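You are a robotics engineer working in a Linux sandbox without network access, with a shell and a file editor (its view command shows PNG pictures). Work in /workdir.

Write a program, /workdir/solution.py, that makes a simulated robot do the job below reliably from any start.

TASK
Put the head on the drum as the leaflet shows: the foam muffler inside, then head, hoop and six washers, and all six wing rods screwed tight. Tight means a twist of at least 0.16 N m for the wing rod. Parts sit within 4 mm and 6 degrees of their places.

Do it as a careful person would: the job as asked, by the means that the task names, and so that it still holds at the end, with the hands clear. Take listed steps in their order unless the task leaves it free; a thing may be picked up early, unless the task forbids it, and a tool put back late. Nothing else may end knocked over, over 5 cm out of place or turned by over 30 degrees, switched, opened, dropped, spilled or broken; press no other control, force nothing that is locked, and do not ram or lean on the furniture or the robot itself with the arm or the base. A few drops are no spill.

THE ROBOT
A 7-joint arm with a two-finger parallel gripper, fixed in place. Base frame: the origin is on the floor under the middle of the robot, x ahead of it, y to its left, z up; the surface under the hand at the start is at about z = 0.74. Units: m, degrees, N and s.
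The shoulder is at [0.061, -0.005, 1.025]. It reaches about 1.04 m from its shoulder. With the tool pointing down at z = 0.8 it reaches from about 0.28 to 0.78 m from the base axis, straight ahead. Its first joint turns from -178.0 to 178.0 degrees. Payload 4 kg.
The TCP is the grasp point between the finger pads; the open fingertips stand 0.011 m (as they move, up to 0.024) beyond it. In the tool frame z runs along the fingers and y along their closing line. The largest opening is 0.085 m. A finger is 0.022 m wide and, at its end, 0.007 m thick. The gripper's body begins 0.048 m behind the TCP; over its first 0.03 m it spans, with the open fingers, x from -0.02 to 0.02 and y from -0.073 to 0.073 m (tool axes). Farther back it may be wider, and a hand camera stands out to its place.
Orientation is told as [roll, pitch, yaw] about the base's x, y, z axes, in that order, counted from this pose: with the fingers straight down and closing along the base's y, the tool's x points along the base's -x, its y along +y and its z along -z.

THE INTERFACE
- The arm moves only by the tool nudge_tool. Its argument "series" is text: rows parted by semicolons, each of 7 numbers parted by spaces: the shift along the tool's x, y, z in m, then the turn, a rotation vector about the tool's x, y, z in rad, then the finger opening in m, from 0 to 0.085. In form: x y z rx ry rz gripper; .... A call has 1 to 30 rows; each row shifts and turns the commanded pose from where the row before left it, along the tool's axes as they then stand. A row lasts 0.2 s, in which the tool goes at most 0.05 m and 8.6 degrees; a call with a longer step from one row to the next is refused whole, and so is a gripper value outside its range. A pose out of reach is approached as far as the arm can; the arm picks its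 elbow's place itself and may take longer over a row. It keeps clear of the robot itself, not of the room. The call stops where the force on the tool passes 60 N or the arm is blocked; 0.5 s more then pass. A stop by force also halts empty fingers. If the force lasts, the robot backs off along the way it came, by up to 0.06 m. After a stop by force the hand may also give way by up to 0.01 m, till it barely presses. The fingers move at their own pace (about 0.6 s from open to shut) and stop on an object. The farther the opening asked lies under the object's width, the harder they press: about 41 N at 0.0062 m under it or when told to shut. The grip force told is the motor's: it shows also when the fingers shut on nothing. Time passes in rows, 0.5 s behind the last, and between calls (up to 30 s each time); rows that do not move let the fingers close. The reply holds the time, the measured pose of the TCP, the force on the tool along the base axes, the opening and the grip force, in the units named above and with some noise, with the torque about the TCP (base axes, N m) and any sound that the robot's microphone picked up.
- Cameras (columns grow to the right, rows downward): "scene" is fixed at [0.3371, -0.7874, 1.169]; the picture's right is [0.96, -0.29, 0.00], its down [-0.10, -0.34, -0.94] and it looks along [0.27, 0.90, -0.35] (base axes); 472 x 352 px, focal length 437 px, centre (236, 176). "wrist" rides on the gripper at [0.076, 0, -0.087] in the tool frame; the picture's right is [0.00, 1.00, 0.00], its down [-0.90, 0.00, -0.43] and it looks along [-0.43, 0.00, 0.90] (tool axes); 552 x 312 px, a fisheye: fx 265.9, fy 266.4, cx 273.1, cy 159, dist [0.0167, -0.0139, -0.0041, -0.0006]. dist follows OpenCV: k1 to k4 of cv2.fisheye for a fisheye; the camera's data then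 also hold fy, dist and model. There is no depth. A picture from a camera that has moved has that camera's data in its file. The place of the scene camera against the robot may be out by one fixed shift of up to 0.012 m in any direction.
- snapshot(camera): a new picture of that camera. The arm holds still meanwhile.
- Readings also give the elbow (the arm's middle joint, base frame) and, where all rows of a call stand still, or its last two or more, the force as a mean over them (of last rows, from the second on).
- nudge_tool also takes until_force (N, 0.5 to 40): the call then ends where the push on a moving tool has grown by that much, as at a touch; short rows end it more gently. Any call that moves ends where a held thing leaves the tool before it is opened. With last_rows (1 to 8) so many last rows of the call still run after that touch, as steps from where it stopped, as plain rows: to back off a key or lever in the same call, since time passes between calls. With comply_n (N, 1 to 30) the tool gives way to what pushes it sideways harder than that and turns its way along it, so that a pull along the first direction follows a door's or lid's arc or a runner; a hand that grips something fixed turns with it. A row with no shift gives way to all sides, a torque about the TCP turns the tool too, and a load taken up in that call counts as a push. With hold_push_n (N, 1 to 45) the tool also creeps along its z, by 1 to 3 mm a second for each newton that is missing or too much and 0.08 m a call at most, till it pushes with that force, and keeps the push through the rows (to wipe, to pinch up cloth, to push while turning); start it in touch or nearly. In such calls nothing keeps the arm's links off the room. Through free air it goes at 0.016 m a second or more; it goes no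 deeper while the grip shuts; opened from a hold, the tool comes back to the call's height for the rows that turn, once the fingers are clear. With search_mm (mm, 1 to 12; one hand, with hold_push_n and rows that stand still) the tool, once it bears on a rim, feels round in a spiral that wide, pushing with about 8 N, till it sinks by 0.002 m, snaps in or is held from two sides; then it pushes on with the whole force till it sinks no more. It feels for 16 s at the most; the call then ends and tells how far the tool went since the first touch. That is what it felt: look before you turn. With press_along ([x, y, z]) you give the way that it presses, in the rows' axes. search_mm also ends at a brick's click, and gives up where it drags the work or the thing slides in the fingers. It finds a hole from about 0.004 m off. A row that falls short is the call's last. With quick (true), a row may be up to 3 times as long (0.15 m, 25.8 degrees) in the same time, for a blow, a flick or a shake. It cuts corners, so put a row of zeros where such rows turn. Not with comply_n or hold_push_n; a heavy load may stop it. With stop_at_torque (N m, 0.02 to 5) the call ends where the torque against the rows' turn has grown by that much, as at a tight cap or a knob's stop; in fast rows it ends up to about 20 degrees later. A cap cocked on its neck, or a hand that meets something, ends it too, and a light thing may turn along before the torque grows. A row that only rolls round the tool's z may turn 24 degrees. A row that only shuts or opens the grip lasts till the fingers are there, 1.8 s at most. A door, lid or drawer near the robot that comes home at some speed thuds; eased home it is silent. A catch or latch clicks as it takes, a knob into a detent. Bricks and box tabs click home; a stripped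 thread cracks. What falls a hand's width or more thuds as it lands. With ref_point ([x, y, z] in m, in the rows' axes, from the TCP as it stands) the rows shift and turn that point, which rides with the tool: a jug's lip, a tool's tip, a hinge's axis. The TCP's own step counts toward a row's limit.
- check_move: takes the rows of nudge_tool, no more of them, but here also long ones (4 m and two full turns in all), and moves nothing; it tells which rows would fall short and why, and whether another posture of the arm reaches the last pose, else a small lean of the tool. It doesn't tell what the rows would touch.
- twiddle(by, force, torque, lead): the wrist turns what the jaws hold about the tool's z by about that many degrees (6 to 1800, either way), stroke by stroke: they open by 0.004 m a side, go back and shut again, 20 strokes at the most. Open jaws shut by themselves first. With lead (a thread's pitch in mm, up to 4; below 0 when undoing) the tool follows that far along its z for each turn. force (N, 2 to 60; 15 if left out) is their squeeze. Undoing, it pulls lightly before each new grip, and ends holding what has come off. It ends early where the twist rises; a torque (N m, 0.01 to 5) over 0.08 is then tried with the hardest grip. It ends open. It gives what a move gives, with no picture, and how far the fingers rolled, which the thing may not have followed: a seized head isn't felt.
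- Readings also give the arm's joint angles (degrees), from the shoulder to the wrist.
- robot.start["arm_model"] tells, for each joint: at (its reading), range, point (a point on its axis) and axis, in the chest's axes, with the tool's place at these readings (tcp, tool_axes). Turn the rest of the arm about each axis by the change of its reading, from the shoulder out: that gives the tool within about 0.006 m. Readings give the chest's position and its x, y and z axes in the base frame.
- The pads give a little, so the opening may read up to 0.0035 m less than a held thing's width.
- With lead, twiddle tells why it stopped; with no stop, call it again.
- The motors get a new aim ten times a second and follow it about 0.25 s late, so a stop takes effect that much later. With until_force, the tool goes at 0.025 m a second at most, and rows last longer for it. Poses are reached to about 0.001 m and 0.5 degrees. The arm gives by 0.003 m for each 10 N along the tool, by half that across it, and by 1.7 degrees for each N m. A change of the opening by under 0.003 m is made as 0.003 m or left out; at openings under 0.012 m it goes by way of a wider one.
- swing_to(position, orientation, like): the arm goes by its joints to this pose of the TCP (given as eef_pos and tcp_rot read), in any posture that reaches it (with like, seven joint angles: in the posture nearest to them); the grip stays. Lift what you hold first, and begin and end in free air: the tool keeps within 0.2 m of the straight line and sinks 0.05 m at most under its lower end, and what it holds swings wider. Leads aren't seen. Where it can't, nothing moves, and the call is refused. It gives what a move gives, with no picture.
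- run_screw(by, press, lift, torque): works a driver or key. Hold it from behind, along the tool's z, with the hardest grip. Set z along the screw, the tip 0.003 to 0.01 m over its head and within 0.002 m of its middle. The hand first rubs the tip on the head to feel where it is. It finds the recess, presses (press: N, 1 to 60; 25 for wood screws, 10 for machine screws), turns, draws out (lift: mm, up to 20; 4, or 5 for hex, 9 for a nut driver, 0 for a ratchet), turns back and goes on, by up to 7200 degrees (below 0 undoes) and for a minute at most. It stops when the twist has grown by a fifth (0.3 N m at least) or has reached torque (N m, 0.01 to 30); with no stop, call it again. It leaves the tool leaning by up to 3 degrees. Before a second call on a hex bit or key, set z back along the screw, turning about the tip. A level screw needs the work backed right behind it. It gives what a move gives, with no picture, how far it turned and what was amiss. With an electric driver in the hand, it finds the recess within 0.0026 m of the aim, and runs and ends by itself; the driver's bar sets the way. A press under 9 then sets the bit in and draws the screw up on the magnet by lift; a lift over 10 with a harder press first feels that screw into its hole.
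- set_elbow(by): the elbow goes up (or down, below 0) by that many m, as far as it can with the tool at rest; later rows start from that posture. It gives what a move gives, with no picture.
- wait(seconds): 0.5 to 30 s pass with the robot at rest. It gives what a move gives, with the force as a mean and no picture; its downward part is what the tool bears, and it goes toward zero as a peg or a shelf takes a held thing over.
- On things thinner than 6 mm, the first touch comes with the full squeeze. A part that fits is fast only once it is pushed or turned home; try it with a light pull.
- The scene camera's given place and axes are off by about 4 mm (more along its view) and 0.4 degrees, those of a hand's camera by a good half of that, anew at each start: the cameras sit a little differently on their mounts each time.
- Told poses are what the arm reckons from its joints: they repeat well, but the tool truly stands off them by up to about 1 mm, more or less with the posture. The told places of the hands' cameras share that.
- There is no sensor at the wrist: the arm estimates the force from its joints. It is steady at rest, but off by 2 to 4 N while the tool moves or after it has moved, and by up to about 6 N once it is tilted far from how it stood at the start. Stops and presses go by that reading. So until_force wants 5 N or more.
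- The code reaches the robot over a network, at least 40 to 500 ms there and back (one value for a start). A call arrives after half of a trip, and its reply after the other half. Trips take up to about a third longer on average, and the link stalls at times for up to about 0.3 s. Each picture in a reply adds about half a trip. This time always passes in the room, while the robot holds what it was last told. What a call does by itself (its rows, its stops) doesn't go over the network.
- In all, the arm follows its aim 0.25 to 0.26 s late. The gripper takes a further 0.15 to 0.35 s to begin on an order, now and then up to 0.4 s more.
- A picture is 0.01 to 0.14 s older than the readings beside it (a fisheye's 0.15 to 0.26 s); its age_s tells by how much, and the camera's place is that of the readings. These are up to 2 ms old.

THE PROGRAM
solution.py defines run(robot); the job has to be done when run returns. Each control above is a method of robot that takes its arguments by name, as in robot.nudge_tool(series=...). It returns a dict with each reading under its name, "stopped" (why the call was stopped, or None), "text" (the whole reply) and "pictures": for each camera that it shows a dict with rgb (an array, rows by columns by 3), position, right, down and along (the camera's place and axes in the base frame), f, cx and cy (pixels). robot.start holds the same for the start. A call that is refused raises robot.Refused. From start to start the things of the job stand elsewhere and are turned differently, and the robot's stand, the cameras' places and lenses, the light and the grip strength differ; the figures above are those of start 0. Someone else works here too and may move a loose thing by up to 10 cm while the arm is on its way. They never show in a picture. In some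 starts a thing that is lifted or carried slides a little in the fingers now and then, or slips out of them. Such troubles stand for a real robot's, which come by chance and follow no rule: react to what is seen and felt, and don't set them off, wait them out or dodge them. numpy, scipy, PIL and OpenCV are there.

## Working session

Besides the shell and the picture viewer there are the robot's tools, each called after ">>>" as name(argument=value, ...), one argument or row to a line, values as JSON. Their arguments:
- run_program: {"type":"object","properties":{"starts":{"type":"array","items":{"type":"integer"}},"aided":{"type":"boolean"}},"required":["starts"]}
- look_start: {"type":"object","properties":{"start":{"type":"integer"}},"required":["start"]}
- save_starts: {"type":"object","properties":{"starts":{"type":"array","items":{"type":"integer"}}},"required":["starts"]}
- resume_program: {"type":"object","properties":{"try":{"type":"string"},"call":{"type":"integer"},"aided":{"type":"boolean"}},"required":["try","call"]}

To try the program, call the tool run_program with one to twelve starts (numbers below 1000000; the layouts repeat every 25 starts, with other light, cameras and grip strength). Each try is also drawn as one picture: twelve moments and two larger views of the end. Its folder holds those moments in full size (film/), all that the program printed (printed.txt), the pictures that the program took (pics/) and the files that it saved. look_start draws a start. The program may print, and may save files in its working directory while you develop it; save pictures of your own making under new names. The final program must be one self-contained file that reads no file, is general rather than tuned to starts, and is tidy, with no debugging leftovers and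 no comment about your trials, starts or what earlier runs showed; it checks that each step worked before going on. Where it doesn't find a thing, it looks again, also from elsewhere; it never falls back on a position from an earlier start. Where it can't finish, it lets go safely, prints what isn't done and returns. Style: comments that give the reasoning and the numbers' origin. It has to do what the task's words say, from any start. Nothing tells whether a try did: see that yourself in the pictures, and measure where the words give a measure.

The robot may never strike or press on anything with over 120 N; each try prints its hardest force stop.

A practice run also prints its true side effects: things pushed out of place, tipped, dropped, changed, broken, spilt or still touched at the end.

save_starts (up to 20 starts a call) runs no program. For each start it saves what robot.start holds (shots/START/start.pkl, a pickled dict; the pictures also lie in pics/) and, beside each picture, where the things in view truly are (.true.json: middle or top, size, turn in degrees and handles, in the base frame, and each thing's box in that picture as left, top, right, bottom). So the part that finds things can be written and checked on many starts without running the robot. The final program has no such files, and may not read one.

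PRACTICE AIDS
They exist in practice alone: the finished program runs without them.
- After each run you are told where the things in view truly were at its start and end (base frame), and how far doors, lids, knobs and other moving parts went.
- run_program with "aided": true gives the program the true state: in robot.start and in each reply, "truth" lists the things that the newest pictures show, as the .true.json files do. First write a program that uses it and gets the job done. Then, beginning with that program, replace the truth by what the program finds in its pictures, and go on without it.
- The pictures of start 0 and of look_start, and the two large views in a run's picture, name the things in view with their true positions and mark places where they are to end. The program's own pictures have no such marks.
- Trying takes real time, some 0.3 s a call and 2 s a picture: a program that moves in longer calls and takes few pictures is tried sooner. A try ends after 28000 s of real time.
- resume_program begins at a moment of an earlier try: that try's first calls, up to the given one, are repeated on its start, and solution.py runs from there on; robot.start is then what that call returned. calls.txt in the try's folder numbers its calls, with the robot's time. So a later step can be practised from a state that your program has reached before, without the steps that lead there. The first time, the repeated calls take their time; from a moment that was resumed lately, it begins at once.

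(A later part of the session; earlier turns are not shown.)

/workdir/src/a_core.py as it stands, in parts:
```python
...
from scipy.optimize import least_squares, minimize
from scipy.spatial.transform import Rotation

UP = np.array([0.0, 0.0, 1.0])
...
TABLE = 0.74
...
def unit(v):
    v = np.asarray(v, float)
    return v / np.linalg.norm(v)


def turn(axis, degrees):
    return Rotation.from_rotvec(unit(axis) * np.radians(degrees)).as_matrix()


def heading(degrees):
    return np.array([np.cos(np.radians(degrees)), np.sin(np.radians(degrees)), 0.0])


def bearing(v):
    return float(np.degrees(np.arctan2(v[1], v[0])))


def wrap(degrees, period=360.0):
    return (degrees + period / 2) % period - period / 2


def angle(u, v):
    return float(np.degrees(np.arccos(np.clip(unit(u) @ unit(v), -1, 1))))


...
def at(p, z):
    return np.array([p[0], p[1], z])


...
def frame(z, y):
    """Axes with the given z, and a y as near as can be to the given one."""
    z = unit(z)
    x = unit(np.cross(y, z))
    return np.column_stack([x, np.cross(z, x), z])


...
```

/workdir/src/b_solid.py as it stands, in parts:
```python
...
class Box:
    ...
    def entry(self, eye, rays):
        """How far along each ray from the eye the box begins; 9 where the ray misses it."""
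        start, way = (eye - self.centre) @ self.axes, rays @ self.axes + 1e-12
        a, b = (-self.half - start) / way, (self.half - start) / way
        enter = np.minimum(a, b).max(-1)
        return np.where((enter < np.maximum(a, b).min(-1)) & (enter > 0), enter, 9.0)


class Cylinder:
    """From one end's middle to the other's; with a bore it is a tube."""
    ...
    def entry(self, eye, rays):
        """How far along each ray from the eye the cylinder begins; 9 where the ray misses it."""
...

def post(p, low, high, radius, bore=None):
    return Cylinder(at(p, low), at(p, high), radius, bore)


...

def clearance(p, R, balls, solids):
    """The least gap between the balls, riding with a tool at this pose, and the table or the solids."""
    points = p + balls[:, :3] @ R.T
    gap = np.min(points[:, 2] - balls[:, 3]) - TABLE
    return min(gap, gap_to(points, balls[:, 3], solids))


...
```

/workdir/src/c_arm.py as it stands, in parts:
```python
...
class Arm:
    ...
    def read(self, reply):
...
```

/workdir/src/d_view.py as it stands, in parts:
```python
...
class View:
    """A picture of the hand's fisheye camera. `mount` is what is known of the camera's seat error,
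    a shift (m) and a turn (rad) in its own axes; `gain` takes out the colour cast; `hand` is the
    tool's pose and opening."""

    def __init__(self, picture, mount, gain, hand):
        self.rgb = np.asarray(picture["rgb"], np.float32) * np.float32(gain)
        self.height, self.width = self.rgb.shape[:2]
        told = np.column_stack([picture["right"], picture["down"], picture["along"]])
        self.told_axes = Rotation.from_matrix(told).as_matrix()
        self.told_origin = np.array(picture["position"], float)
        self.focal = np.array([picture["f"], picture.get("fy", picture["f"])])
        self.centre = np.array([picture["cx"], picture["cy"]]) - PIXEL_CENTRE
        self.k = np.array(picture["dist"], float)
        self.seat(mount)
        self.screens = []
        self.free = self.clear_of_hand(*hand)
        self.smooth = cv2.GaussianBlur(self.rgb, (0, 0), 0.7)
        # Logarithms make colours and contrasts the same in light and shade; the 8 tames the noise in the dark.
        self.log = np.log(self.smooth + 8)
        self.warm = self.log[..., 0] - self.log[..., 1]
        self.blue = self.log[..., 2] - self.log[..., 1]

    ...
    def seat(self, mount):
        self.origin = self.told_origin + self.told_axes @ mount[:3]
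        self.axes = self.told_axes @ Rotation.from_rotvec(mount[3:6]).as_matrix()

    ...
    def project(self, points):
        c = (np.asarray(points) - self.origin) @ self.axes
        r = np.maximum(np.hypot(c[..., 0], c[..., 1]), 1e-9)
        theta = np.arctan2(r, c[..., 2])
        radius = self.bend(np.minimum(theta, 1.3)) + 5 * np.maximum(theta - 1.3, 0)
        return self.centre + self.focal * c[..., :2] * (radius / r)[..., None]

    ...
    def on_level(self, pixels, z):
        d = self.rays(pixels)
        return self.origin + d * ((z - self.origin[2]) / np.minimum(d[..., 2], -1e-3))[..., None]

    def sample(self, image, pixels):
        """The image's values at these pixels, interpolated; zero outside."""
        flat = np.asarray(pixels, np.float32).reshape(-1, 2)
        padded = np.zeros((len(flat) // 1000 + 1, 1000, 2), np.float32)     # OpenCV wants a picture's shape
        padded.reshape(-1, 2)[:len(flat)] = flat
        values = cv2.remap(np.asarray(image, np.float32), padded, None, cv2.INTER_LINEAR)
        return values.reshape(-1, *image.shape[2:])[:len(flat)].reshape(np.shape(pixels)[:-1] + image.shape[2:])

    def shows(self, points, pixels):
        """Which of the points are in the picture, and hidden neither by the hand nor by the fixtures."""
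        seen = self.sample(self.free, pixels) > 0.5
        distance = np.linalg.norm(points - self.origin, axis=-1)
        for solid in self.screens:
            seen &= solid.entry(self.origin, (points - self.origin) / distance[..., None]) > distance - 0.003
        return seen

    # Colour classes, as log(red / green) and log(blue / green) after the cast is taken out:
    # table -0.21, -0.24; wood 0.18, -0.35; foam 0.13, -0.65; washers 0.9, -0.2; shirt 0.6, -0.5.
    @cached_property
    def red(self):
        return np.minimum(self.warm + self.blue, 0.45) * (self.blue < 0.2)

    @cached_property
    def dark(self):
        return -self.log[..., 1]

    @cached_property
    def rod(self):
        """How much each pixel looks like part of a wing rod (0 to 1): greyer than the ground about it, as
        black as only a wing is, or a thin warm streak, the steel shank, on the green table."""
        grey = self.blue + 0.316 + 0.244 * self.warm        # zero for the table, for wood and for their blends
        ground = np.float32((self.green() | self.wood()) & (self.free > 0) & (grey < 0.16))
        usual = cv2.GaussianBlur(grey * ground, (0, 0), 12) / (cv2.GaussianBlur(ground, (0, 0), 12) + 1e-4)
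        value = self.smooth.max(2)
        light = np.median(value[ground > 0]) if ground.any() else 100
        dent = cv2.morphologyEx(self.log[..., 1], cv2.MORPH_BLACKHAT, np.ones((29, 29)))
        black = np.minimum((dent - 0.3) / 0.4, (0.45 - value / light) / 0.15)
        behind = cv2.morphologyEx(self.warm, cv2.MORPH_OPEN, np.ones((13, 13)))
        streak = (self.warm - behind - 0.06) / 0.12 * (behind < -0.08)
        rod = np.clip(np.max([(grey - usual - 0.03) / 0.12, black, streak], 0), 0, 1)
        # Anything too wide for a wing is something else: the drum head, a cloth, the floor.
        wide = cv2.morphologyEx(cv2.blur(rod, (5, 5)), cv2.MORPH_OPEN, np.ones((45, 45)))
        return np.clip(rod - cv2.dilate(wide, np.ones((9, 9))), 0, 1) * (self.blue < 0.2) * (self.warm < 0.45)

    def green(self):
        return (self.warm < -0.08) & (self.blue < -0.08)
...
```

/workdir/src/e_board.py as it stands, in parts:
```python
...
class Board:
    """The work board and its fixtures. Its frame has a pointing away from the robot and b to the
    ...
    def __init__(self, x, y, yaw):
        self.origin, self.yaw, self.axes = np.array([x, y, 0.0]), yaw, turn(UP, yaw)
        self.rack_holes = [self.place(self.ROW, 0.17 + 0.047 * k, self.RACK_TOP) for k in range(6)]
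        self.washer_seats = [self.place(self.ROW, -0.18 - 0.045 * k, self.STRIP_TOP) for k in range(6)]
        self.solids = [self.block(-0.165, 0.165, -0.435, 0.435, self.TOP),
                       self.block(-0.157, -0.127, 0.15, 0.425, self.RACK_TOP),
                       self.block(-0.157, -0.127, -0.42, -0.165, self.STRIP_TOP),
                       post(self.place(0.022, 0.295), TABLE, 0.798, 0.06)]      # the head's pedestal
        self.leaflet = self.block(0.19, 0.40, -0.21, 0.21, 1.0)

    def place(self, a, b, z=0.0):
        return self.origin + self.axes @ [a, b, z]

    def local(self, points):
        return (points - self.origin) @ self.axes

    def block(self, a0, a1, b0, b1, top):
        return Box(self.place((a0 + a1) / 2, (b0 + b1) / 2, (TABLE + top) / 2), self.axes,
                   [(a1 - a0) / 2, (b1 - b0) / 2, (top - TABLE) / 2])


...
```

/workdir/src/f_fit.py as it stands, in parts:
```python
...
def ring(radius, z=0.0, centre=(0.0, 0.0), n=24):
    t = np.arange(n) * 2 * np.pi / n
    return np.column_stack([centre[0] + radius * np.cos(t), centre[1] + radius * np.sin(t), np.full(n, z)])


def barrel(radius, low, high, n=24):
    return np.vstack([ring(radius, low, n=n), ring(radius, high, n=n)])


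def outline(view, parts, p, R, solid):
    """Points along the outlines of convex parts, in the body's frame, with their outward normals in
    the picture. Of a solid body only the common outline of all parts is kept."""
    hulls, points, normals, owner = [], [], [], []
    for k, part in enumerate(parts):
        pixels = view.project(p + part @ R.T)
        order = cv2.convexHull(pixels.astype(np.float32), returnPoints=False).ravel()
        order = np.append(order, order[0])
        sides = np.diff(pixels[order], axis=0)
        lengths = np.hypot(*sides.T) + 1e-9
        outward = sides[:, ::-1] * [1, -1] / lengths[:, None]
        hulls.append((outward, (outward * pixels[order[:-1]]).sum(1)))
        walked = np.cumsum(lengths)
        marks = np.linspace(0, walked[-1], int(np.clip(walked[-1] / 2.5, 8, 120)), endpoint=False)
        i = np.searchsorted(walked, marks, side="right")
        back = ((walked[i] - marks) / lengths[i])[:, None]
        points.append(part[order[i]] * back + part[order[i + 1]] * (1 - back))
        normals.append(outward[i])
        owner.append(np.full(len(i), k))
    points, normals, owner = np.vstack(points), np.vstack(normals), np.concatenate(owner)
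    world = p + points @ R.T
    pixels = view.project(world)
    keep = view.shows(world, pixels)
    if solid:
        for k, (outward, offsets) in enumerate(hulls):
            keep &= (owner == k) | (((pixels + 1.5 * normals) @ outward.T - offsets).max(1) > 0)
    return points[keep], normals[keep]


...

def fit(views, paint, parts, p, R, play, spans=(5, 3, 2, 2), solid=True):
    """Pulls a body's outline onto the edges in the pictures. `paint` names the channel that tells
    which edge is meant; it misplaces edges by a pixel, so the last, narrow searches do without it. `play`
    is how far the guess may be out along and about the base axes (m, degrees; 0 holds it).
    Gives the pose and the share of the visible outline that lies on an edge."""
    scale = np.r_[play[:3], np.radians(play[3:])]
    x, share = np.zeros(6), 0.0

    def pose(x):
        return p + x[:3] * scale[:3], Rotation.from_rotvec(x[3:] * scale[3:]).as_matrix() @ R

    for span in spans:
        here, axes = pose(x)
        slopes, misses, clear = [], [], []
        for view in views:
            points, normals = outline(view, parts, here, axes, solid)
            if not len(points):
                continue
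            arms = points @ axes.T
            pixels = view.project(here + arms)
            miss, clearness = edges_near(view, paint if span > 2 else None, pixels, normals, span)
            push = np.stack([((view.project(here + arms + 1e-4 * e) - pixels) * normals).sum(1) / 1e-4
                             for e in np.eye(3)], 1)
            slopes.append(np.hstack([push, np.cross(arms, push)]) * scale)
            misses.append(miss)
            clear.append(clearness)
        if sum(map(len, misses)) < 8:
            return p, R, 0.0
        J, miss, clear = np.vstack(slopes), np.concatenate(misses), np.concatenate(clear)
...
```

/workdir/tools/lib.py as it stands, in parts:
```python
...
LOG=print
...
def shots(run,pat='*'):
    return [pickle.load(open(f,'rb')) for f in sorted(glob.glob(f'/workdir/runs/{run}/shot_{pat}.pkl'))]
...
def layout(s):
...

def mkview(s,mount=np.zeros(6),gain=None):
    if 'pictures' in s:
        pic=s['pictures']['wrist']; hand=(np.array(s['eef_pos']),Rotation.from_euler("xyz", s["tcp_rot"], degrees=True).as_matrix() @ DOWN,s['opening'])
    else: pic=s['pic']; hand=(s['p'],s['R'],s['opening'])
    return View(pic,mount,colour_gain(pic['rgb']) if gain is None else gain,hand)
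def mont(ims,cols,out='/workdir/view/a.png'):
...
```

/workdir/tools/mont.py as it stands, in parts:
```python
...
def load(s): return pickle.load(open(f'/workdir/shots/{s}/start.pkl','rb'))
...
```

View /workdir/view/a.png

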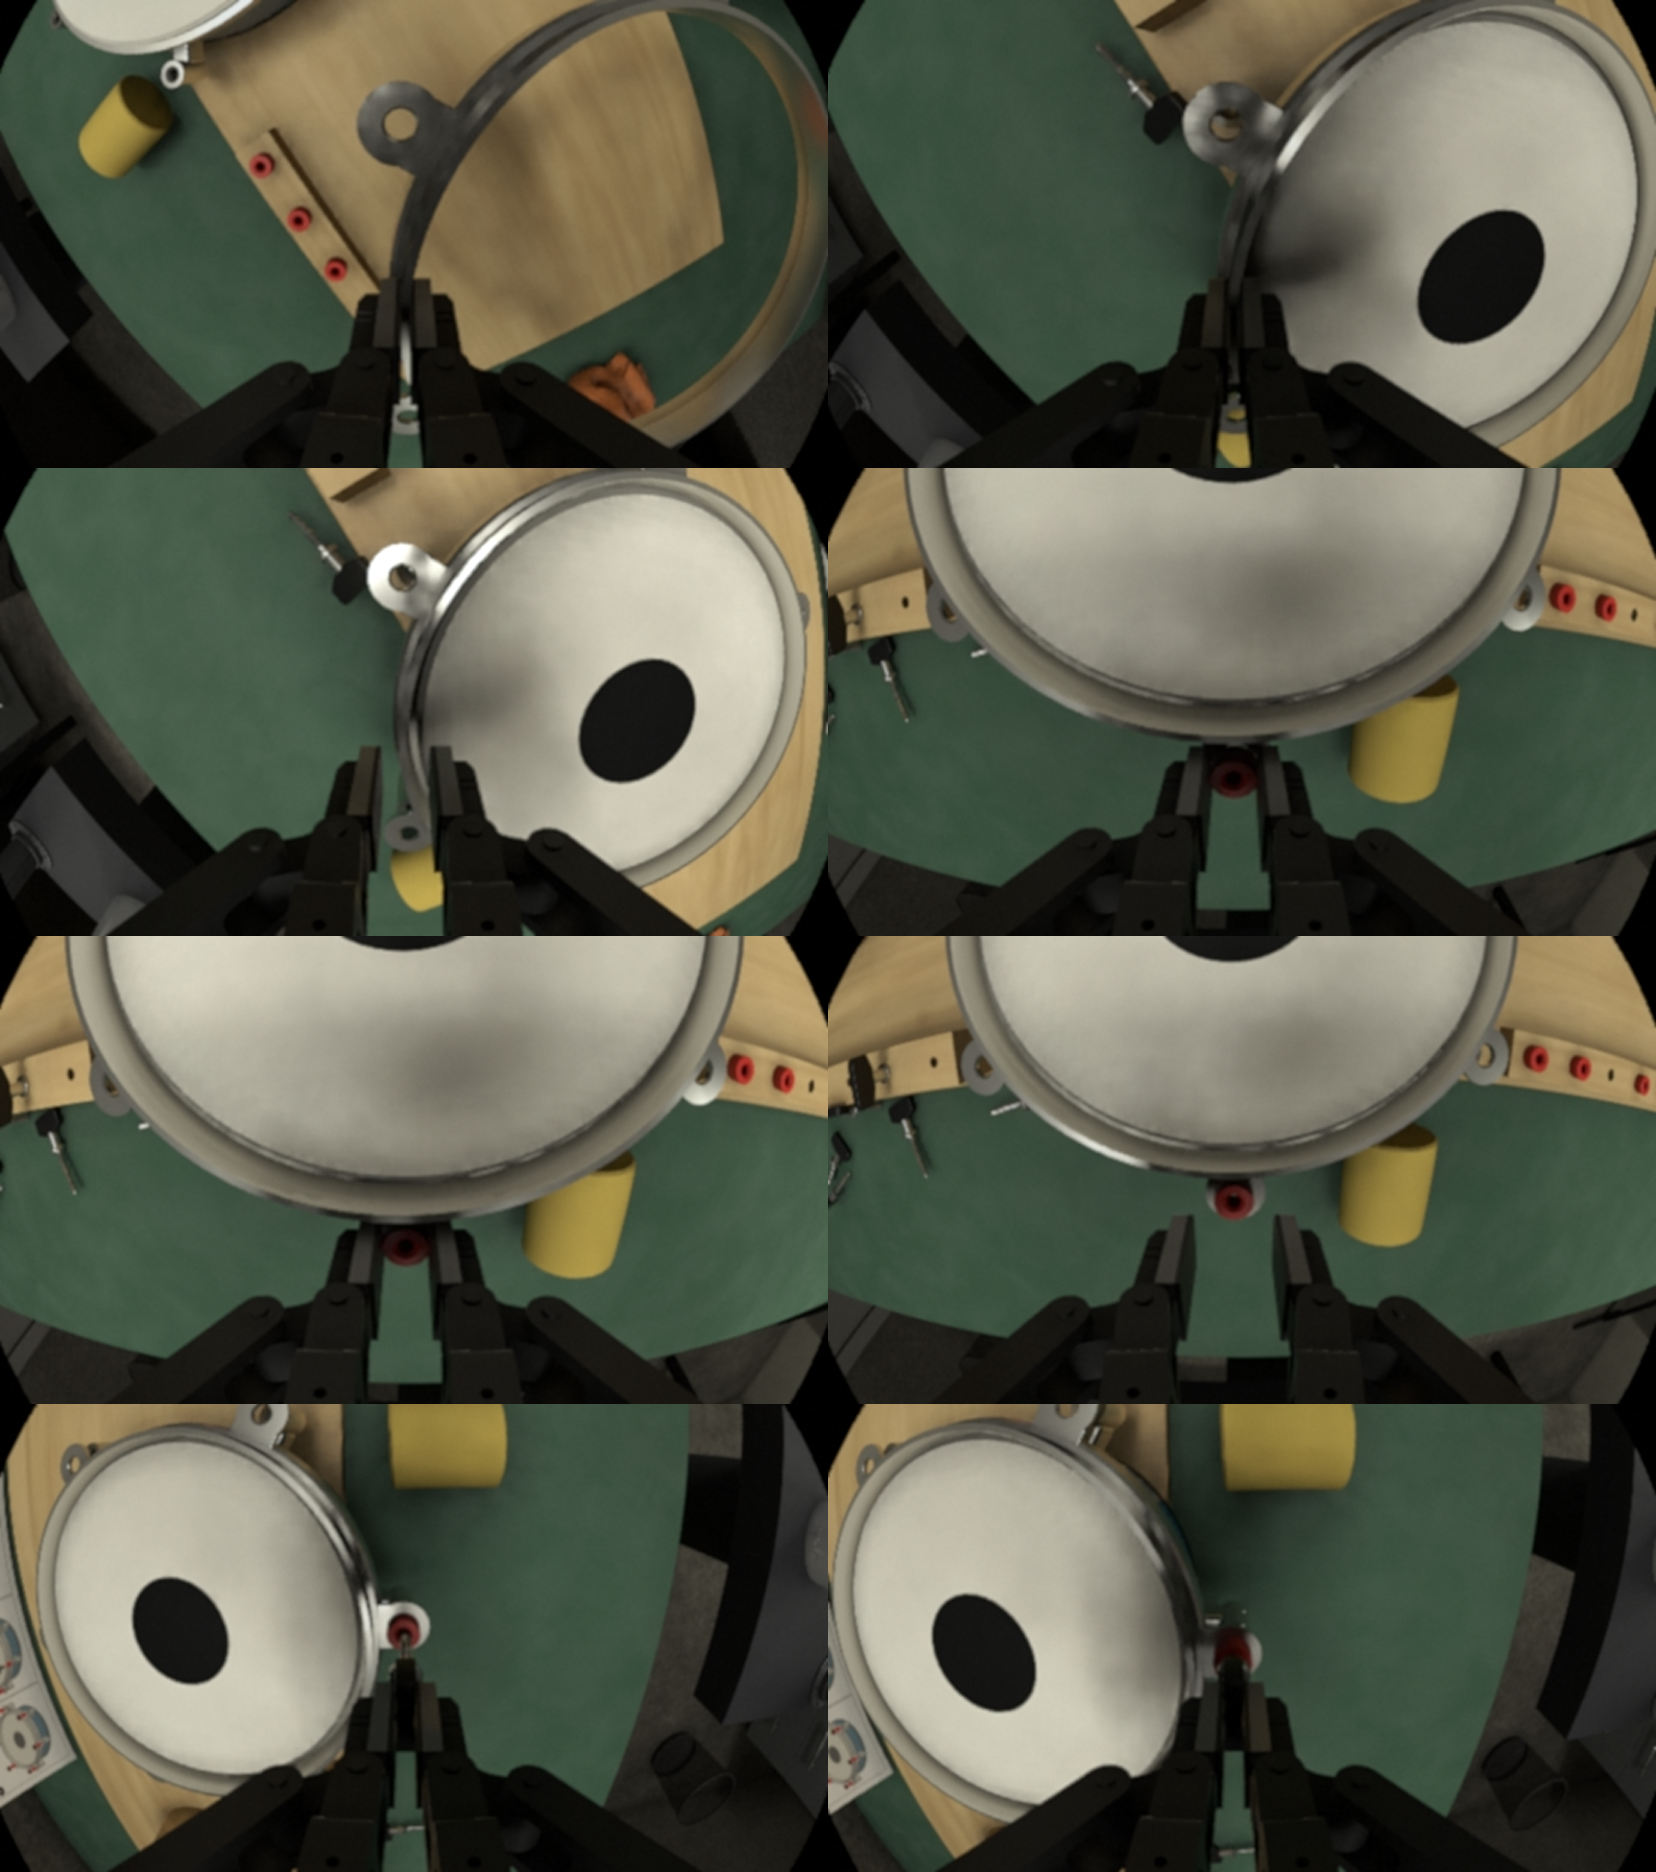

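```bash
cd /workdir; python3 - <<'E'
import re
s=open('src/f_fit.py').read()
s=s.replace('''def outline(view, parts, p, R, solid):
    """Points along the outlines of convex parts, in the body's frame, with their outward normals in
    the picture. Of a solid body only the common outline of all parts is kept."""
    hulls, points, normals, owner = [], [], [], []
    for k, part in enumerate(parts):''','''class Shape:
    """What a thing looks like: convex parts in its own frame, and the paint (a channel of View) that is
    high on it. Of a solid only the common outline of the parts shows, else each part's own; outlines
    nearer to its axis than `core` are left out."""

    def __init__(self, parts, paint=None, solid=True, core=0.0):
        self.parts, self.paint, self.solid, self.core = parts, paint, solid, core


def outline(view, shape, p, R):
    """Visible points along the shape's outline, in its frame, with their outward normals in the picture."""
    hulls, points, normals, owner = [], [], [], []
    for k, part in enumerate(shape.parts):''')
s=s.replace('''    keep = view.shows(world, pixels)
    if solid:''','''    keep = view.shows(world, pixels) & (np.hypot(points[:, 0], points[:, 1]) >= shape.core)
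    if shape.solid:''')
i=s.index('def fit('); j=s.index('    scale = np.r_')
s=s[:i]+'''def fit(views, shape, p, R, play, spans=(5, 3, 2, 2)):
    """Pulls a shape's outline onto the edges in the pictures, searching so many pixels to either side in
    each round. The paint tells which edge is meant, but misplaces it by a pixel, so the narrow rounds do
    without. `play` is how far the guess may be out along and about the base axes (m, degrees; 0 holds it).
    Gives the pose and the share of the visible outline that lies on an edge."""
'''+s[j:]
s=s.replace("outline(view, parts, here, axes, solid)","outline(view, shape, here, axes)").replace("view, paint if span > 2","view, shape.paint if span > 2")
s+='''

def seek(views, paint, marks, guess, reach, yaws=(0,)):
    """Slides and turns a pattern of marks (x, y, z, weight) within reach of the guess to where it
    gathers most paint."""
    steps = np.arange(-reach, reach + 0.001, 0.003)
    grid = guess + np.array([(x, y, 0) for x in steps for y in steps])
    images = [cv2.GaussianBlur(getattr(view, paint), (0, 0), 1.5) * view.free for view in views]
    scores = np.zeros((len(yaws), len(grid)))
    for score, yaw in zip(scores, yaws):
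        points = grid[:, None] + marks[:, :3] @ turn(UP, yaw).T
        for view, image in zip(views, images):
            score += view.sample(image, view.project(points)) @ marks[:, 3]
    k, i = np.unravel_index(np.argmax(scores), scores.shape)
    return grid[i], turn(UP, yaws[k])


def votes(views, images, points):
    """The mean of the images over the pictures that show each point. Near pictures count more, and one
    picture alone is held in doubt."""
    total, weights = np.zeros(len(points)), np.zeros(len(points))
    for view, image in zip(views, images):
        pixels = view.project(points)
        weight = view.shows(points, pixels) * 0.06 / ((points - view.origin) ** 2).sum(1)
        total += weight * view.sample(image, pixels)
        weights += weight
    return total / (weights + 1)


def peaks(points, scores, least, apart):
    """The best-scoring points, no two nearer than `apart`."""
    points = points[scores > least][np.argsort(-scores[scores > least])]
    found = []
    while len(points):
        found.append(points[0])
        points = points[np.linalg.norm(points - points[0], axis=1) > apart]
    return found
'''
open('src/f_fit.py','w').write(s)

s=open('src/d_view.py').read()
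i=s.index('    def shows('); j=s.index('    # Colour classes')
s=s[:i]+'''    @cached_property
    def depth(self):
        """How far off each pixel's sight line meets a screen, as far as 1 m; 0 where the hand is."""
        rows, columns = np.mgrid[:self.height:2, :self.width:2] + 0.5
        rays = self.rays(np.dstack([columns, rows]))
        depth = np.min([np.ones(rows.shape)] + [solid.entry(self.origin, rays) for solid in self.screens], 0)
        return np.float32(depth).repeat(2, 0).repeat(2, 1)[:self.height, :self.width] * self.free

    def shows(self, points, pixels):
        """Which of the points are in the picture, and hidden neither by the hand nor by a screen."""
        return np.linalg.norm(points - self.origin, axis=-1) < self.sample(self.depth, pixels) + 0.004

'''+s[j:]
s=s.replace('''    @cached_property
    def rod(self):''','''    @cached_property
    def greyness(self):
        """Zero for the table, for wood and for their blends; 0.3 for black, white and steel."""
        return self.blue + 0.316 + 0.244 * self.warm

    @cached_property
    def steel(self):
        return np.clip((self.greyness - 0.13) / 0.1, -1, 1)

    @cached_property
    def foam(self):
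        yellow = np.minimum((-self.blue - 1.3 * self.warm - 0.25) / 0.15, (self.warm + 0.06) / 0.06)
        return np.clip(yellow, 0, 1)

    @cached_property
    def cloth(self):
        return np.float32(self.warm > 0.42)

    @cached_property
    def rod(self):''')
s=s.replace('''        grey = self.blue + 0.316 + 0.244 * self.warm        # zero for the table, for wood and for their blends
''','''        grey = self.greyness
''')
s=s.replace('def __init__(self, picture, mount, gain, hand):','def __init__(self, picture, mount, gain, hand, screens=()):').replace('self.screens = []','self.screens = screens')
s=s.replace('''`hand` is the
    tool's pose and opening."""''','''`hand` is the
    tool's pose and opening; `screens` are solids that hide what is behind them."""''')
open('src/d_view.py','w').write(s)

s=open('src/e_board.py').read()
s=s.replace('''    def block(self''','''    def grid(self, corner, far_corner, step, heights):
        a, b, z = np.meshgrid(*[np.arange(low, high, step) for low, high in zip(corner, far_corner)], heights)
        return np.column_stack([a.ravel(), b.ravel(), z.ravel()]) @ self.axes.T + self.origin

    def block(self''')
s=s.replace('''        self.solids = [self.block(-0.165, 0.165, -0.435, 0.435, self.TOP),
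                       self.block(-0.157, -0.127, 0.15, 0.425, self.RACK_TOP),
''','''        self.rack = self.block(-0.157, -0.127, 0.15, 0.425, self.RACK_TOP)
        self.solids = [self.block(-0.165, 0.165, -0.435, 0.435, self.TOP), self.rack,
''')
open('src/e_board.py','w').write(s)

s=open('src/b_solid.py').read()
i=s.index('def clearance(')
s=s[:i]+'''def gaps(points, radii, solids):
    """The least gap between a group of balls (the last axis but one) and the table or the solids."""
    gap = (points[..., 2] - radii).min(-1) - TABLE
    low, high = points.reshape(-1, 3).min(0), points.reshape(-1, 3).max(0)
    for solid in solids:
        if np.linalg.norm(solid.centre - np.clip(solid.centre, low, high)) < solid.reach + 0.08:
            gap = np.minimum(gap, (solid.distance(points) - radii).min(-1))
    return gap


def clearance(p, R, balls, solids):
    """The gap that balls riding with a tool at this pose, or at each of many poses, keep to the solids."""
    return gaps(p[..., None, :] + balls[:, :3] @ np.swapaxes(R, -1, -2), balls[:, 3], solids)
'''
s=s.replace('''def post(''','''class Heap:
    """A shapeless thing, as a cloud of balls."""

    def __init__(self, points, radius):
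        self.tree, self.radius, self.centre = cKDTree(points), radius, points.mean(0)
        self.reach = np.linalg.norm(points - self.centre, axis=1).max() + radius

    def distance(self, points):
        return np.minimum(self.tree.query(points, distance_upper_bound=0.08)[0], 0.08) - self.radius


def post(''')
open('src/b_solid.py','w').write(s)
s=open('src/a_core.py').read()
s=s.replace("from scipy.spatial.transform","from scipy.spatial import cKDTree\nfrom scipy.spatial.transform")
open('src/a_core.py','w').write(s)
E
cat > src/g_rods.py <<'E'


# ---------------------------------------------------------------------------- finding the wing rods

class Rod:
    """A wing rod. Its frame sits in the middle of the wing, with z toward the tip and x along the wing.
    The wing is 32 x 7 mm and reaches from z = -7 to 9 mm, then come a neck, a collar and the shank."""
    TOP, COLLAR, TIP = -0.007, 0.023, 0.058
    SHAPE = Shape([np.array([(sx * x, sy * 0.0035, z) for sx in (-1, 1) for sy in (-1, 1) for x, z in
                             ((0.0145, TOP), (0.016, -0.005), (0.016, 0.0035), (0.0145, 0.0055), (0.005, 0.009))]),
                   barrel(0.0038, 0.009, 0.02, 12), barrel(0.0063, 0.02, COLLAR, 12),
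                   np.vstack([barrel(0.00225, COLLAR, 0.054, 12), ring(0.001, TIP, n=6)])], "rod")
    # Balls that fill the wing and the stem.
    WING = np.array([(x, y, z, 0.0015) for x in np.linspace(-0.0135, 0.0135, 6) for y in (-0.002, 0.002)
                     for z in (-0.005, -0.0005, 0.004)])
    STEM = np.array([(0, 0, z, 0.004 if z < 0.023 else 0.00225) for z in np.linspace(0.011, 0.056, 16)])
    BALLS = np.vstack([WING, STEM])

    def __init__(self, p, R, hole=None, merit=0.0, share=0.0):
        self.p, self.R, self.hole, self.merit, self.share = p, R, hole, merit, share
        self.axis, self.tip = R[:, 2], p + R[:, 2] * self.TIP
        neck, collar = p + 0.007 * self.axis, p + self.COLLAR * self.axis
        self.solids = [Box(p, R, [0.016, 0.0035, 0.007]), Cylinder(neck, collar, 0.005),
                       Cylinder(collar, self.tip, 0.00225)]

    def polished(self, views, play):
        p, R, share = fit(views, self.SHAPE, self.p, self.R, play, spans=(3, 2, 2))
        return Rod(p, R, self.hole, self.merit, share)


def rod_merit(views, evidence, places, axes):
    """For rods at these poses: the area (mm2, as a mean over the pictures) of rod-like pixels that each
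    would cover, less that of others."""
    points = places[:, None] + Rod.BALLS[:, :3] @ axes.transpose(0, 2, 1)
    n, merit = len(Rod.WING), np.zeros(len(places))
    for view, image in zip(views, evidence):
        sight = np.abs(unit(places.mean(0) - view.origin) @ axes)
        pixels = view.project(points)
        values = view.sample(image, pixels) * view.shows(points, pixels)
        merit += values[:, :n].mean(1) * (sight @ [7 * 14, 32 * 14, 32 * 7])
        merit += values[:, n:] @ Rod.STEM[:, 3] * 6000 * np.sqrt(1.0001 - sight[:, 2] ** 2)
    return merit / len(views)


def loose_rod(views, evidence, spot, solids):
    """The rod that best fits the pictures with its wing near the spot: random tries, narrowed down in
    rounds about the best few of them. Cutting into a solid or floating costs merit."""
    rng = np.random.default_rng(0)
    axes = Rotation.random(1500, rng).as_matrix()
    axes = axes[(axes[:, 2, 2] < 0.5) & (spot[2] + Rod.TIP * axes[:, 2, 2] > TABLE - 0.008)]
    places = spot + rng.normal(0, 0.002, (len(axes), 3))
    for spread, kept in ((1, 24), (0.8, 16), (0.6, 10), (0.45, 6), (0.3, 4), (0.2, 3), (0.1, 2), (0, 1)):
        gap = clearance(places, axes, Rod.BALLS, solids)
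        merit = rod_merit(views, evidence, places, axes) - 20000 * np.maximum(np.abs(gap) - 0.0015, 0)
        best = np.resize(np.argsort(-merit)[:kept], 300)
        size = spread * (np.arange(300) >= kept)[:, None] * rng.uniform(0.3, 1.2, (300, 1))
        places = places[best] + size * rng.normal(0, 0.003, (300, 3))
        axes = axes[best] @ Rotation.from_rotvec(size * rng.normal(0, [0.12, 0.12, 0.5], (300, 3))).as_matrix()
    return Rod(places[0], axes[0], None, merit.max()).polished(views, [0.002] * 3 + [8] * 3)


def standing_rod(views, evidence, place, hole=None):
    """The upright rod that best fits the pictures with its wing at this place."""
    axes = np.array([frame(-UP, heading(yaw)) for yaw in range(0, 180, 5)])
    merit = rod_merit(views, evidence, np.tile(place, (len(axes), 1)), axes)
    return Rod(place, axes[merit.argmax()], hole, merit.max()).polished(views, [0.002, 0.002, 0, 0, 0, 8])


def rod_evidence(view):
    return (cv2.GaussianBlur(view.rod, (0, 0), 1.0) - 0.4) * view.free


def erase(view, image, rod):
    mask = np.zeros(image.shape, np.uint8)
    for part in Rod.SHAPE.parts:
        cv2.fillConvexPoly(mask, cv2.convexHull(view.project(rod.p + part @ rod.R.T).round().astype(np.int32)), 1)
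    image[cv2.dilate(mask, np.ones((5, 5))) > 0] = 0


def find_rods(views, board, corner, far_corner, others):
    """All rods whose wings are in this part of the board's frame and not in one of the other things."""
    points = board.grid(corner, far_corner, 0.004, np.arange(TABLE + 0.004, 0.82, 0.005))
    # A wing is at most half its length off what it rests on, or a neck's length over the rack.
    gap = gaps(points[:, None], 0, board.solids)
    points = points[(gap > 0.002) & ((gap < 0.018) | (board.rack.distance(points) < 0.03))]
    points = points[gaps(points[:, None], 0, others) > 0.002]
    evidence = [rod_evidence(view) for view in views]

    def blobs(points):
        return votes(views, [cv2.GaussianBlur(image, (0, 0), 3.5) for image in evidence], points)

    rods = []
    for spot in peaks(points, blobs(points), 0.05, 0.012)[:30]:
        near = [k for k, view in enumerate(views) if view.shows(spot, view.project(spot))]
        near = sorted(near, key=lambda k: np.linalg.norm(views[k].origin - spot))[:4]
        if len(near) < 2 or blobs(spot[None])[0] < 0.04:        # it was part of a rod found before
            continue
        seen = [views[k] for k in near], [evidence[k] for k in near]
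        rod = loose_rod(*seen, spot, board.solids)
        for k, hole in enumerate(board.rack_holes):
            if np.linalg.norm(hole + UP * Rod.COLLAR - spot) < 0.018:
                racked = standing_rod(*seen, hole + UP * Rod.COLLAR, k)
                rod = max(rod, racked, key=lambda r: r.merit * r.share * (1.0 if r is rod else 1.25))
        rod.n = len(near)
        if rod.merit > 70 and rod.share > 0.42:
            rods.append(rod)
            for view, image in zip(views, evidence):
                erase(view, image, rod)
        else: REJ.append(rod)
    return rods
REJ=[]
E
cat > src/h_things.py <<'E'


# ---------------------------------------------------------------------------- finding the other things

def six(radius=0.121):
    """The places of the lugs or the ears about the drum's axis."""
    return np.array([radius * heading(60 * k) for k in range(6)])


def marks(*rings):
    return np.vstack([np.column_stack([points, np.full(len(points), weight / len(points))])
                      for points, weight in rings])


def spots(inner, outer):
    """Marks for six round steel parts: paint at the inner radius and none at the outer, away from the drum."""
    on = np.vstack([ring(inner, centre=c, n=4) for c in six()])
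    off = np.vstack([ring(outer, centre=c, n=6) for c in six()])
    return marks((on, 1), (off[np.hypot(off[:, 0], off[:, 1]) > 0.12], -1))


# The frames of the shell, the hoop and the head are at the lugs' tops, the ears' tops and the film.
LUG_TOP, EAR_TOP, FILM_TOP, SHELL_FLOOR = 0.812, 0.828, 0.830, 0.766        # with all parts in place
EAR_ON_BOARD, FILM_ON_PEDESTAL = 0.768, 0.800
SHELL = Shape([ring(r, centre=c) for c in six() for r in (0.008, 0.0045)], solid=False, core=0.116)
HOOP = Shape([ring(r, centre=c) for c in six() for r in (0.012, 0.0047)], solid=False, core=0.116)
EAR = Shape([ring(r, centre=(0.121, 0)) for r in (0.012, 0.0047)], solid=False, core=0.116)
DOT = Shape([ring(0.032, n=48)], "dark")
HEAD = Shape([ring(0.032, n=48), barrel(0.107, -0.013, -0.004, 96)], solid=False)
HOLE = Shape([ring(0.0028)], "dark")
WASHER = Shape([barrel(0.008, -0.0045, 0.0045)], "red")      # its body; a stem goes 3 mm further down
MUFFLER = Shape([barrel(0.0275, -0.0305, 0.0305, 48)], "foam")
PATTERNS = {SHELL: ("steel", spots(0.0055, 0.012), range(0, 60, 2)),
            HOOP: ("steel", spots(0.0085, 0.016), range(0, 60, 2)),
            DOT: ("dark", marks((ring(0.027), 1), (ring(0.012), 0.5), (ring(0.038), -1.5)), [0])}
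FLAT = [0.003, 0.003, 0, 0, 0, 2]       # play for a thing that lies level at a known height


def find_round(views, shape, guess, least):
    """The shell, the hoop or the head's dot at the height of the guess: first near it, then as far off
    as someone may have moved it. Gives its pose, or None."""
    paint, pattern, yaws = PATTERNS[shape]
    for reach in (0.012, 0.12):
        p, R, share = fit(views, shape, *seek(views, paint, pattern, guess, reach, yaws), FLAT, (4, 3, 2, 2))
        LOG('   round', round(share, 2), p.round(4), round(bearing(R[:, 0]), 2))
        if share > least:
            return p, R
    return None


def red_spots(view):
    """The pixels at the middles of red blobs, with their areas."""
    red = ndimage.binary_fill_holes((view.red > 0.12) & (view.warm > 0.25) & (view.free > 0))
    _, _, stats, centres = cv2.connectedComponentsWithStats(red.astype(np.uint8))
    return zip(centres[1:], stats[1:, cv2.CC_STAT_AREA])


def level_washers(view, z):
    """The washers that stand level with their middles at this height, wholly in the picture."""
    found = []
    for pixel, area in red_spots(view):
        p = view.on_level(pixel, z)
        radius = 0.008 * view.focal[0] / np.linalg.norm(p - view.origin)
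        if 0.7 < area / (np.pi * radius ** 2) < 1.9:
            p, _, share = fit([view], WASHER, p, np.eye(3), FLAT, (3, 2, 2))
            if share > 0.6 and view.sample(view.free, view.project(p + ring(0.01))).min() > 0.5:
                found.append(p)
    return found


def calibrate(views, board):
    """The camera's seat error and the board's place that best explain where the row of washers shows in
    pictures taken with the hand turned different ways. None if too few washers show."""
    z, seen = Board.STRIP_TOP + 0.0045, []
    for view in views:
        for p in level_washers(view, z):
            k = np.argmin([np.linalg.norm(p - seat) for seat in board.washer_seats])
            if np.linalg.norm(p - board.washer_seats[k]) < 0.022:
                seen.append((view, k, view.project(p)))
    if len(seen) < 8:
        return None
    # How far the camera may sit off (as stated), and the board as its outline gave it.
    play = np.array([0.002, 0.002, 0.003, 0.004, 0.004, 0.004, 0.1, 0.1, 10])

    def misses(x):
        for view in views:
            view.seat(x[:6] * play[:6])
        seats = board.moved(*(x[6:] * play[6:])).washer_seats
        return np.concatenate([(view.project(at(seats[k], z)) - pixel) / 0.3 for view, k, pixel in seen] + [x])

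    x = least_squares(misses, np.zeros(9), loss="soft_l1").x
    LOG('cal', len(seen), np.abs(misses(x)[:-9]).mean() * .3, x * play)
    return x[:6] * play[:6], board.moved(*(x[6:] * play[6:]))


def aligned(views, board):
    """The board turned about its washers and shifted so that the rack's holes are where they show."""
    pairs = [(seat, seat, 0.1) for seat in board.washer_seats]
    for view in views:
        for hole in board.rack_holes:
            if angle(view.origin - hole, UP) < 35:
                p, _, share = fit([view], HOLE, hole, np.eye(3), [0.006, 0.006, 0, 0, 0, 0], (7, 4, 2, 2))
                if share > 0.85 and view.sample(view.free, view.project(p + ring(0.005))).min() > 0.5:
                    pairs.append((hole, p, 1))

    def misses(x):
        other = board.moved(*x)
        return np.concatenate([(other.place(*board.local(old)) - new)[:2] * weight / 0.0005
                               for old, new, weight in pairs])

    LOG('aligned', len(pairs) - 6)
    return board.moved(*least_squares(misses, np.zeros(3), loss="cauchy", x_scale=[1e-3, 1e-3, 0.1]).x)


def find_muffler(views, board, corner, far_corner):
    """The muffler's pose, standing or lying in this part of the board's frame, or None."""
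    points = board.grid(corner, far_corner, 0.008, [0.768, 0.784, 0.797])
    scores = votes(views, [cv2.GaussianBlur(view.foam, (0, 0), 14) for view in views], points)
    for spot in peaks(points, scores, 0.3, 0.04)[:3]:
        near = sorted(views, key=lambda view: np.linalg.norm(view.origin - spot))[:3]
        options = [fit(near, MUFFLER, spot, R, [0.01] * 3 + [12] * 3, (14, 9, 5, 3, 2, 2))
                   for R in [np.eye(3)] + [frame(heading(yaw), UP) for yaw in range(0, 180, 30)]]
        p, R, share = max(options, key=lambda option: option[2])
        LOG('   muffler', np.round([o[2] for o in options], 2), p.round(4), round(angle(R[:, 2], UP)))
        if share > 0.5:
            return p, R
    return None


def find_cloths(views, board):
    """The cloths beyond either end of the board, as heaps."""
    heaps = []
    for near, far in ((0.42, 0.7), (-0.7, -0.42)):
        points = board.grid((-0.36, near), (0.2, far), 0.012, np.arange(0.746, 0.81, 0.012))
        points = points[votes(views, [view.cloth for view in views], points) > 0.55]
        if len(points):
            heaps.append(Heap(points, 0.008))
    return heaps
E
python3 - <<'E'
s=open('/workdir/src/e_board.py').read()
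s=s.replace('''    def local(''','''    def moved(self, dx, dy, degrees):
        return Board(self.origin[0] + dx, self.origin[1] + dy, self.yaw + degrees)

    def local(''')
open('/workdir/src/e_board.py','w').write(s)
s=open('/workdir/tools/lib.py').read()
s=s.replace("def mkview(s,mount=np.zeros(6),gain=None):","def mkview(s,mount=np.zeros(6),gain=None,screens=()):").replace("gain is None else gain,hand)","gain is None else gain,hand,screens)")
open('/workdir/tools/lib.py','w').write(s)
E
cat > /tmp/th.py <<'E'
import sys; sys.path.insert(0,'/workdir/tools')
from lib import *
import time
for r in [100,101,102,105,106,108,114,115,116,120,121,124]:
    o,y,g=pickle.load(open(f'/workdir/runs/020_start{r}/board.pkl','rb'))
    O,Y,th=layout(r); T=Board(*O[:2],Y); B=Board(*o[:2],y); run=f'020_start{r}'
    t0=time.time(); print('==',r)
    C=[mkview(s,gain=g) for s in shots(run,'*cal')]
    m,B=calibrate(C,B)
    V=lambda pat:[mkview(s,m,g) for s in shots(run,pat)]
    B=aligned(V('*rods'),B); print('  rack err',((B.rack_holes[3]-T.rack_holes[3])*1000).round(1))
    for name,sh,pos in [('hoop',HOOP,(.025,-.295,.768)),('shell',SHELL,(.035,0,.812)),('head',DOT,(.022,.295,.8))]:
        for v in V('*'+name)[:1]:
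            f=find_round([v],sh,B.place(*pos)+[0.05,-.06,0]*np.array(r==100),.45)
            print('  ',name,f and (((f[0]-T.place(*pos))*1000).round(1),round(wrap(bearing(f[1][:,0])-Y,60),2)))
    f=find_muffler(C+V('*rods'),B,(-.36,-.4),(0,.4)); t=[t for t in th if 'muff' in t['name']][0]
    print('   muffler',f and ((f[0]-t['centre'])*1000).round(1),t['tilt'],'%.1fs'%(time.time()-t0))
E
python3 /tmp/th.py
```

```text
Traceback (most recent call last):
  File "/tmp/th.py", line 2, in <module>
    from lib import *
  File "/workdir/tools/lib.py", line 4, in <module>
    for f in sorted(glob.glob('/workdir/src/*.py')): exec(compile(open(f).read(),f,'exec'))
                                                     ~~~~^^^^^^^^^^^^^^^^^^^^^^^^^^^^^^^^^^
  File "/workdir/src/g_rods.py", line 5, in <module>
    class Rod:
  File "/workdir/src/g_rods.py", line 10, in Rod
    ((0.0145, TOP), (0.016, -0.005), (0.016, 0.0035), (0.0145, 0.0055), (0.005, 0.009))]),
              ^^^
NameError: name 'TOP' is not defined. Did you mean: 'TIP'?
```

```bash
cd /workdir; sed -i 's/((0.0145, TOP), /((0.0145, -0.007), /' src/g_rods.py; python3 /tmp/th.py
```

```text
== 100
cal 14 0.0784846602400349 [ 0.0021 -0.0004  0.0028 -0.0026  0.0012  0.0002  0.0077  0.0038  0.1881]
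aligned 10
  rack err [-0.1  1.5  0. ]
   round 0.24 [ 0.7817 -0.2817  0.768 ] 26.34
   round 0.88 [ 0.7337 -0.2294  0.768 ] 0.23
   hoop (array([0.7, 0.6, 0. ]), 0.23)
   round 0.35 [ 0.7988 -0.0007  0.812 ] 18.21
   round 0.83 [0.7438 0.0665 0.812 ] 0.23
   shell (array([0.8, 1.5, 0. ]), 0.23)
   round 0.0 [0.7919 0.2896 0.8   ] 0.0
   round 1.0 [0.7303 0.3623 0.8   ] -0.01
   head (array([0.3, 2.3, 0. ]), -0.01)
   muffler [0.95 0.17 0.12 0.18 0.52 0.53 0.33] [ 0.5071 -0.0702  0.7699] 5
   muffler [ 0.1 -0.2 -0.1] 0 2.3s
== 101
cal 15 0.13195069965252204 [-0.0002 -0.0019  0.0005  0.0018 -0.0015 -0.0003  0.0017 -0.0066 -0.4586]
aligned 11
  rack err [-0.  -1.4  0. ]
   round 0.88 [ 0.6831 -0.2802  0.768 ] -0.42
   hoop (array([ 0.1, -0.2,  0. ]), -0.42)
   round 0.85 [0.6925 0.0135 0.812 ] -0.55
   shell (array([-0.5, -1.5,  0. ]), -0.55)
   round 1.0 [0.6806 0.3082 0.8   ] 0.01
   head (array([ 0.6, -1.8,  0. ]), 0.01)
   muffler [0.95 0.29 0.36 0.19 0.4  0.46 0.44] [ 0.458  -0.0886  0.7703] 6
   muffler [ 1.  -0.6  0.3] 0 0.4s
== 102
cal 15 0.14450402812219118 [ 0.      0.0012  0.0033  0.0026  0.0003 -0.0002  0.0053  0.0031  0.1409]
aligned 12
  rack err [ 0.  -0.5 -0. ]
   round 0.78 [ 0.6841 -0.2298  0.768 ] 0.15
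   hoop (array([ 1.1,  0.2, -0. ]), 0.15)
   round 0.81 [0.6931 0.0644 0.812 ] 0.16
   shell (array([ 0.1, -0.6, -0. ]), 0.16)
   round 1.0 [0.6812 0.3595 0.8   ] 0.02
   head (array([ 1.2, -0.5, -0. ]), 0.02)
   muffler [0.95 0.11 0.1  0.16 0.25 0.32 0.04] [ 0.5025 -0.045   0.7845] 4
   muffler [-0.5 -0.   0.5] 0 0.6s
== 105
cal 15 0.17543806362398345 [ 0.0003 -0.0013  0.0004 -0.0024 -0.0002 -0.0004  0.008   0.0045  0.9478]
aligned 5
  rack err [0.3 0.4 0. ]
   round 0.92 [0.6462 0.3919 0.768 ] 45.01
   hoop (array([0.8, 1. , 0. ]), 0.01)
   round 0.86 [0.4443 0.6073 0.812 ] 44.96
   shell (array([0.6, 0.7, 0. ]), -0.04)
   round 1.0 [0.2269 0.8069 0.8   ] -0.01
   head (array([0.9, 0.9, 0. ]), 14.99)
   muffler [0.81 0.13 0.24 0.09 0.2  0.42 0.34] [0.4099 0.4002 0.7834] 4
   muffler [ 0.9  0.2 -0.6] 0 0.4s
== 106
cal 15 0.13283614600901883 [-0.0012 -0.0002  0.0033  0.0046 -0.0042 -0.0009 -0.0041 -0.012  -0.7741]
aligned 5
  rack err [ 0.5  0.3 -0. ]
   round 0.82 [ 0.3919 -0.6456  0.768 ] 15.23
   hoop (array([ 1. , -0.3, -0. ]), 0.23)
   round 0.77 [ 0.6077 -0.444   0.812 ] 15.27
   shell (array([ 1.2, -0.2, -0. ]), 0.27)
   round 1.0 [ 0.807  -0.2264  0.8   ] -0.03
   head (array([ 1. , -0.4, -0. ]), -15.03)
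   muffler [0.84 0.17 0.23 0.29 0.16 0.16 0.19] [ 0.535  -0.1716  0.7693] 1
   muffler [ 1.   0.4 -0.7] 0 0.4s
== 108
cal 15 0.10798670331251448 [ 0.0019  0.0008 -0.0005  0.0008 -0.0002 -0.      0.0033  0.0006 -0.1037]
aligned 10
  rack err [ 0.8 -0.3 -0. ]
   round 0.85 [ 0.7342 -0.4299  0.768 ] -0.15
   hoop (array([ 1.2,  0.1, -0. ]), -0.15)
   round 0.77 [ 0.7437 -0.1357  0.812 ] -0.1
   shell (array([ 0.7, -0.7, -0. ]), -0.1)
   round 1.0 [0.7316 0.16   0.8   ] 0.03
   head (array([ 1.6, -0. , -0. ]), 0.03)
   muffler [0.93 0.31 0.21 0.21 0.36 0.44 0.18] [ 0.5074 -0.2514  0.7705] 7
   muffler [ 1.4 -1.4  0.5] 0 0.6s
== 114
cal 14 0.13648535423706015 [-0.0003  0.0009  0.0018  0.0014 -0.0011 -0.0003  0.0053 -0.0006 -0.0278]
aligned 11
  rack err [-1.1  0.3  0. ]
   round 0.86 [ 0.683  -0.3289  0.768 ] -0.01
   hoop (array([-0. ,  1.1,  0. ]), -0.01)
   round 0.89 [ 0.692  -0.0351  0.812 ] -0.04
   shell (array([-1. , -0.1,  0. ]), -0.04)
   round 1.0 [0.6796 0.2606 0.8   ] 0.0
   head (array([-0.4,  0.6,  0. ]), 0.0)
   muffler [0.24 0.94 0.56 0.49 0.27 0.22 0.94] [ 0.4261 -0.1584  0.7691] 89
   muffler [-0.9 -1.4  2.1] 90 0.6s
== 115
cal 16 0.12212280805856057 [-0.0008 -0.0011 -0.0006 -0.0002  0.001  -0.0001  0.0043  0.0011  0.1135]
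aligned 8
  rack err [-0.7  0.2  0. ]
   round 0.84 [ 0.6824 -0.1301  0.768 ] 0.07
   hoop (array([-0.6, -0.1,  0. ]), 0.07)
   round 0.86 [0.6927 0.1649 0.812 ] 0.06
   shell (array([-0.3, -0.1,  0. ]), 0.06)
   round 1.0 [0.6805 0.4599 0.8   ] 0.0
   head (array([ 0.5, -0.1,  0. ]), 0.0)
   muffler [0.87 0.24 0.21 0.53 0.56 0.48 0.21] [0.5243 0.0646 0.7846] 4
   muffler [-1.7 -0.4  0.6] 0 0.4s
== 116
cal 16 0.1682717651451866 [ 0.0006 -0.0021  0.0007  0.0043 -0.0038 -0.0012  0.0005  0.0029  0.2507]
aligned 12
  rack err [ 0.2 -0.6 -0. ]
   round 0.82 [ 0.7334 -0.2305  0.768 ] 0.14
   hoop (array([ 0.4, -0.5, -0. ]), 0.14)
   round 0.89 [0.7439 0.0643 0.812 ] 0.27
   shell (array([ 0.9, -0.7, -0. ]), 0.27)
   round 1.0 [0.7318 0.3592 0.8   ] -0.01
   head (array([ 1.8, -0.8, -0. ]), -0.01)
   muffler [0.88 0.35 0.35 0.3  0.43 0.44 0.35] [ 0.4791 -0.0484  0.771 ] 9
   muffler [ 0.1 -3.4  1. ] 0 0.6s
== 120
cal 16 0.13083705634498524 [ 0.0012  0.0001 -0.0016  0.0041 -0.0037 -0.0004  0.0008  0.0006  0.0973]
aligned 12
  rack err [-0.6 -0.2  0. ]
   round 0.86 [ 0.7332 -0.2807  0.768 ] 0.16
   hoop (array([ 0.2, -0.7,  0. ]), 0.16)
   round 0.89 [0.7431 0.0143 0.812 ] 0.1
   shell (array([ 0.1, -0.7,  0. ]), 0.1)
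   round 1.0 [0.7305 0.3097 0.8   ] -0.0
   head (array([ 0.5, -0.3,  0. ]), -0.0)
   muffler [0.87 0.24 0.18 0.13 0.18 0.21 0.18] [0.4703 0.1654 0.7693] 0
   muffler [-0.7 -0.6 -0.7] 0 0.5s
== 121
cal 15 0.14622043135101892 [-0.0025 -0.0002  0.001  -0.0007 -0.0057 -0.0006  0.0119  0.0004 -0.0269]
aligned 8
  rack err [-0.5 -0.2  0. ]
   round 0.82 [ 0.6833 -0.1305  0.768 ] -0.03
   hoop (array([ 0.3, -0.5,  0. ]), -0.03)
   round 0.86 [0.6932 0.1648 0.812 ] 0.0
   shell (array([ 0.2, -0.2,  0. ]), 0.0)
   round 1.0 [0.6802 0.4599 0.8   ] 0.0
   head (array([ 0.2, -0.1,  0. ]), 0.0)
   muffler [0.92 0.26 0.23 0.58 0.54 0.34 0.25] [0.5328 0.0648 0.7873] 3
   muffler [-0.2 -2.2  3.3] 0 0.4s
== 124
cal 14 0.1426410246781969 [ 0.0012  0.0014  0.0033  0.0018 -0.0025 -0.0006  0.0032  0.0012 -0.149 ]
aligned 12
  rack err [-0.4  1.4  0. ]
   round 0.83 [ 0.7339 -0.2784  0.768 ] -0.19
   hoop (array([0.9, 1.6, 0. ]), -0.19)
   round 0.88 [0.7437 0.0169 0.812 ] -0.11
   shell (array([0.7, 1.9, 0. ]), -0.11)
   round 1.0 [0.7306 0.3121 0.8   ] 0.0
   head (array([0.6, 2.1, 0. ]), 0.0)
   muffler [0.88 0.29 0.21 0.08 0.39 0.55 0.52] [ 0.5133 -0.0957  0.7751] 15
   muffler [ 1.3  1.3 -1.9] 17 0.6s
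```

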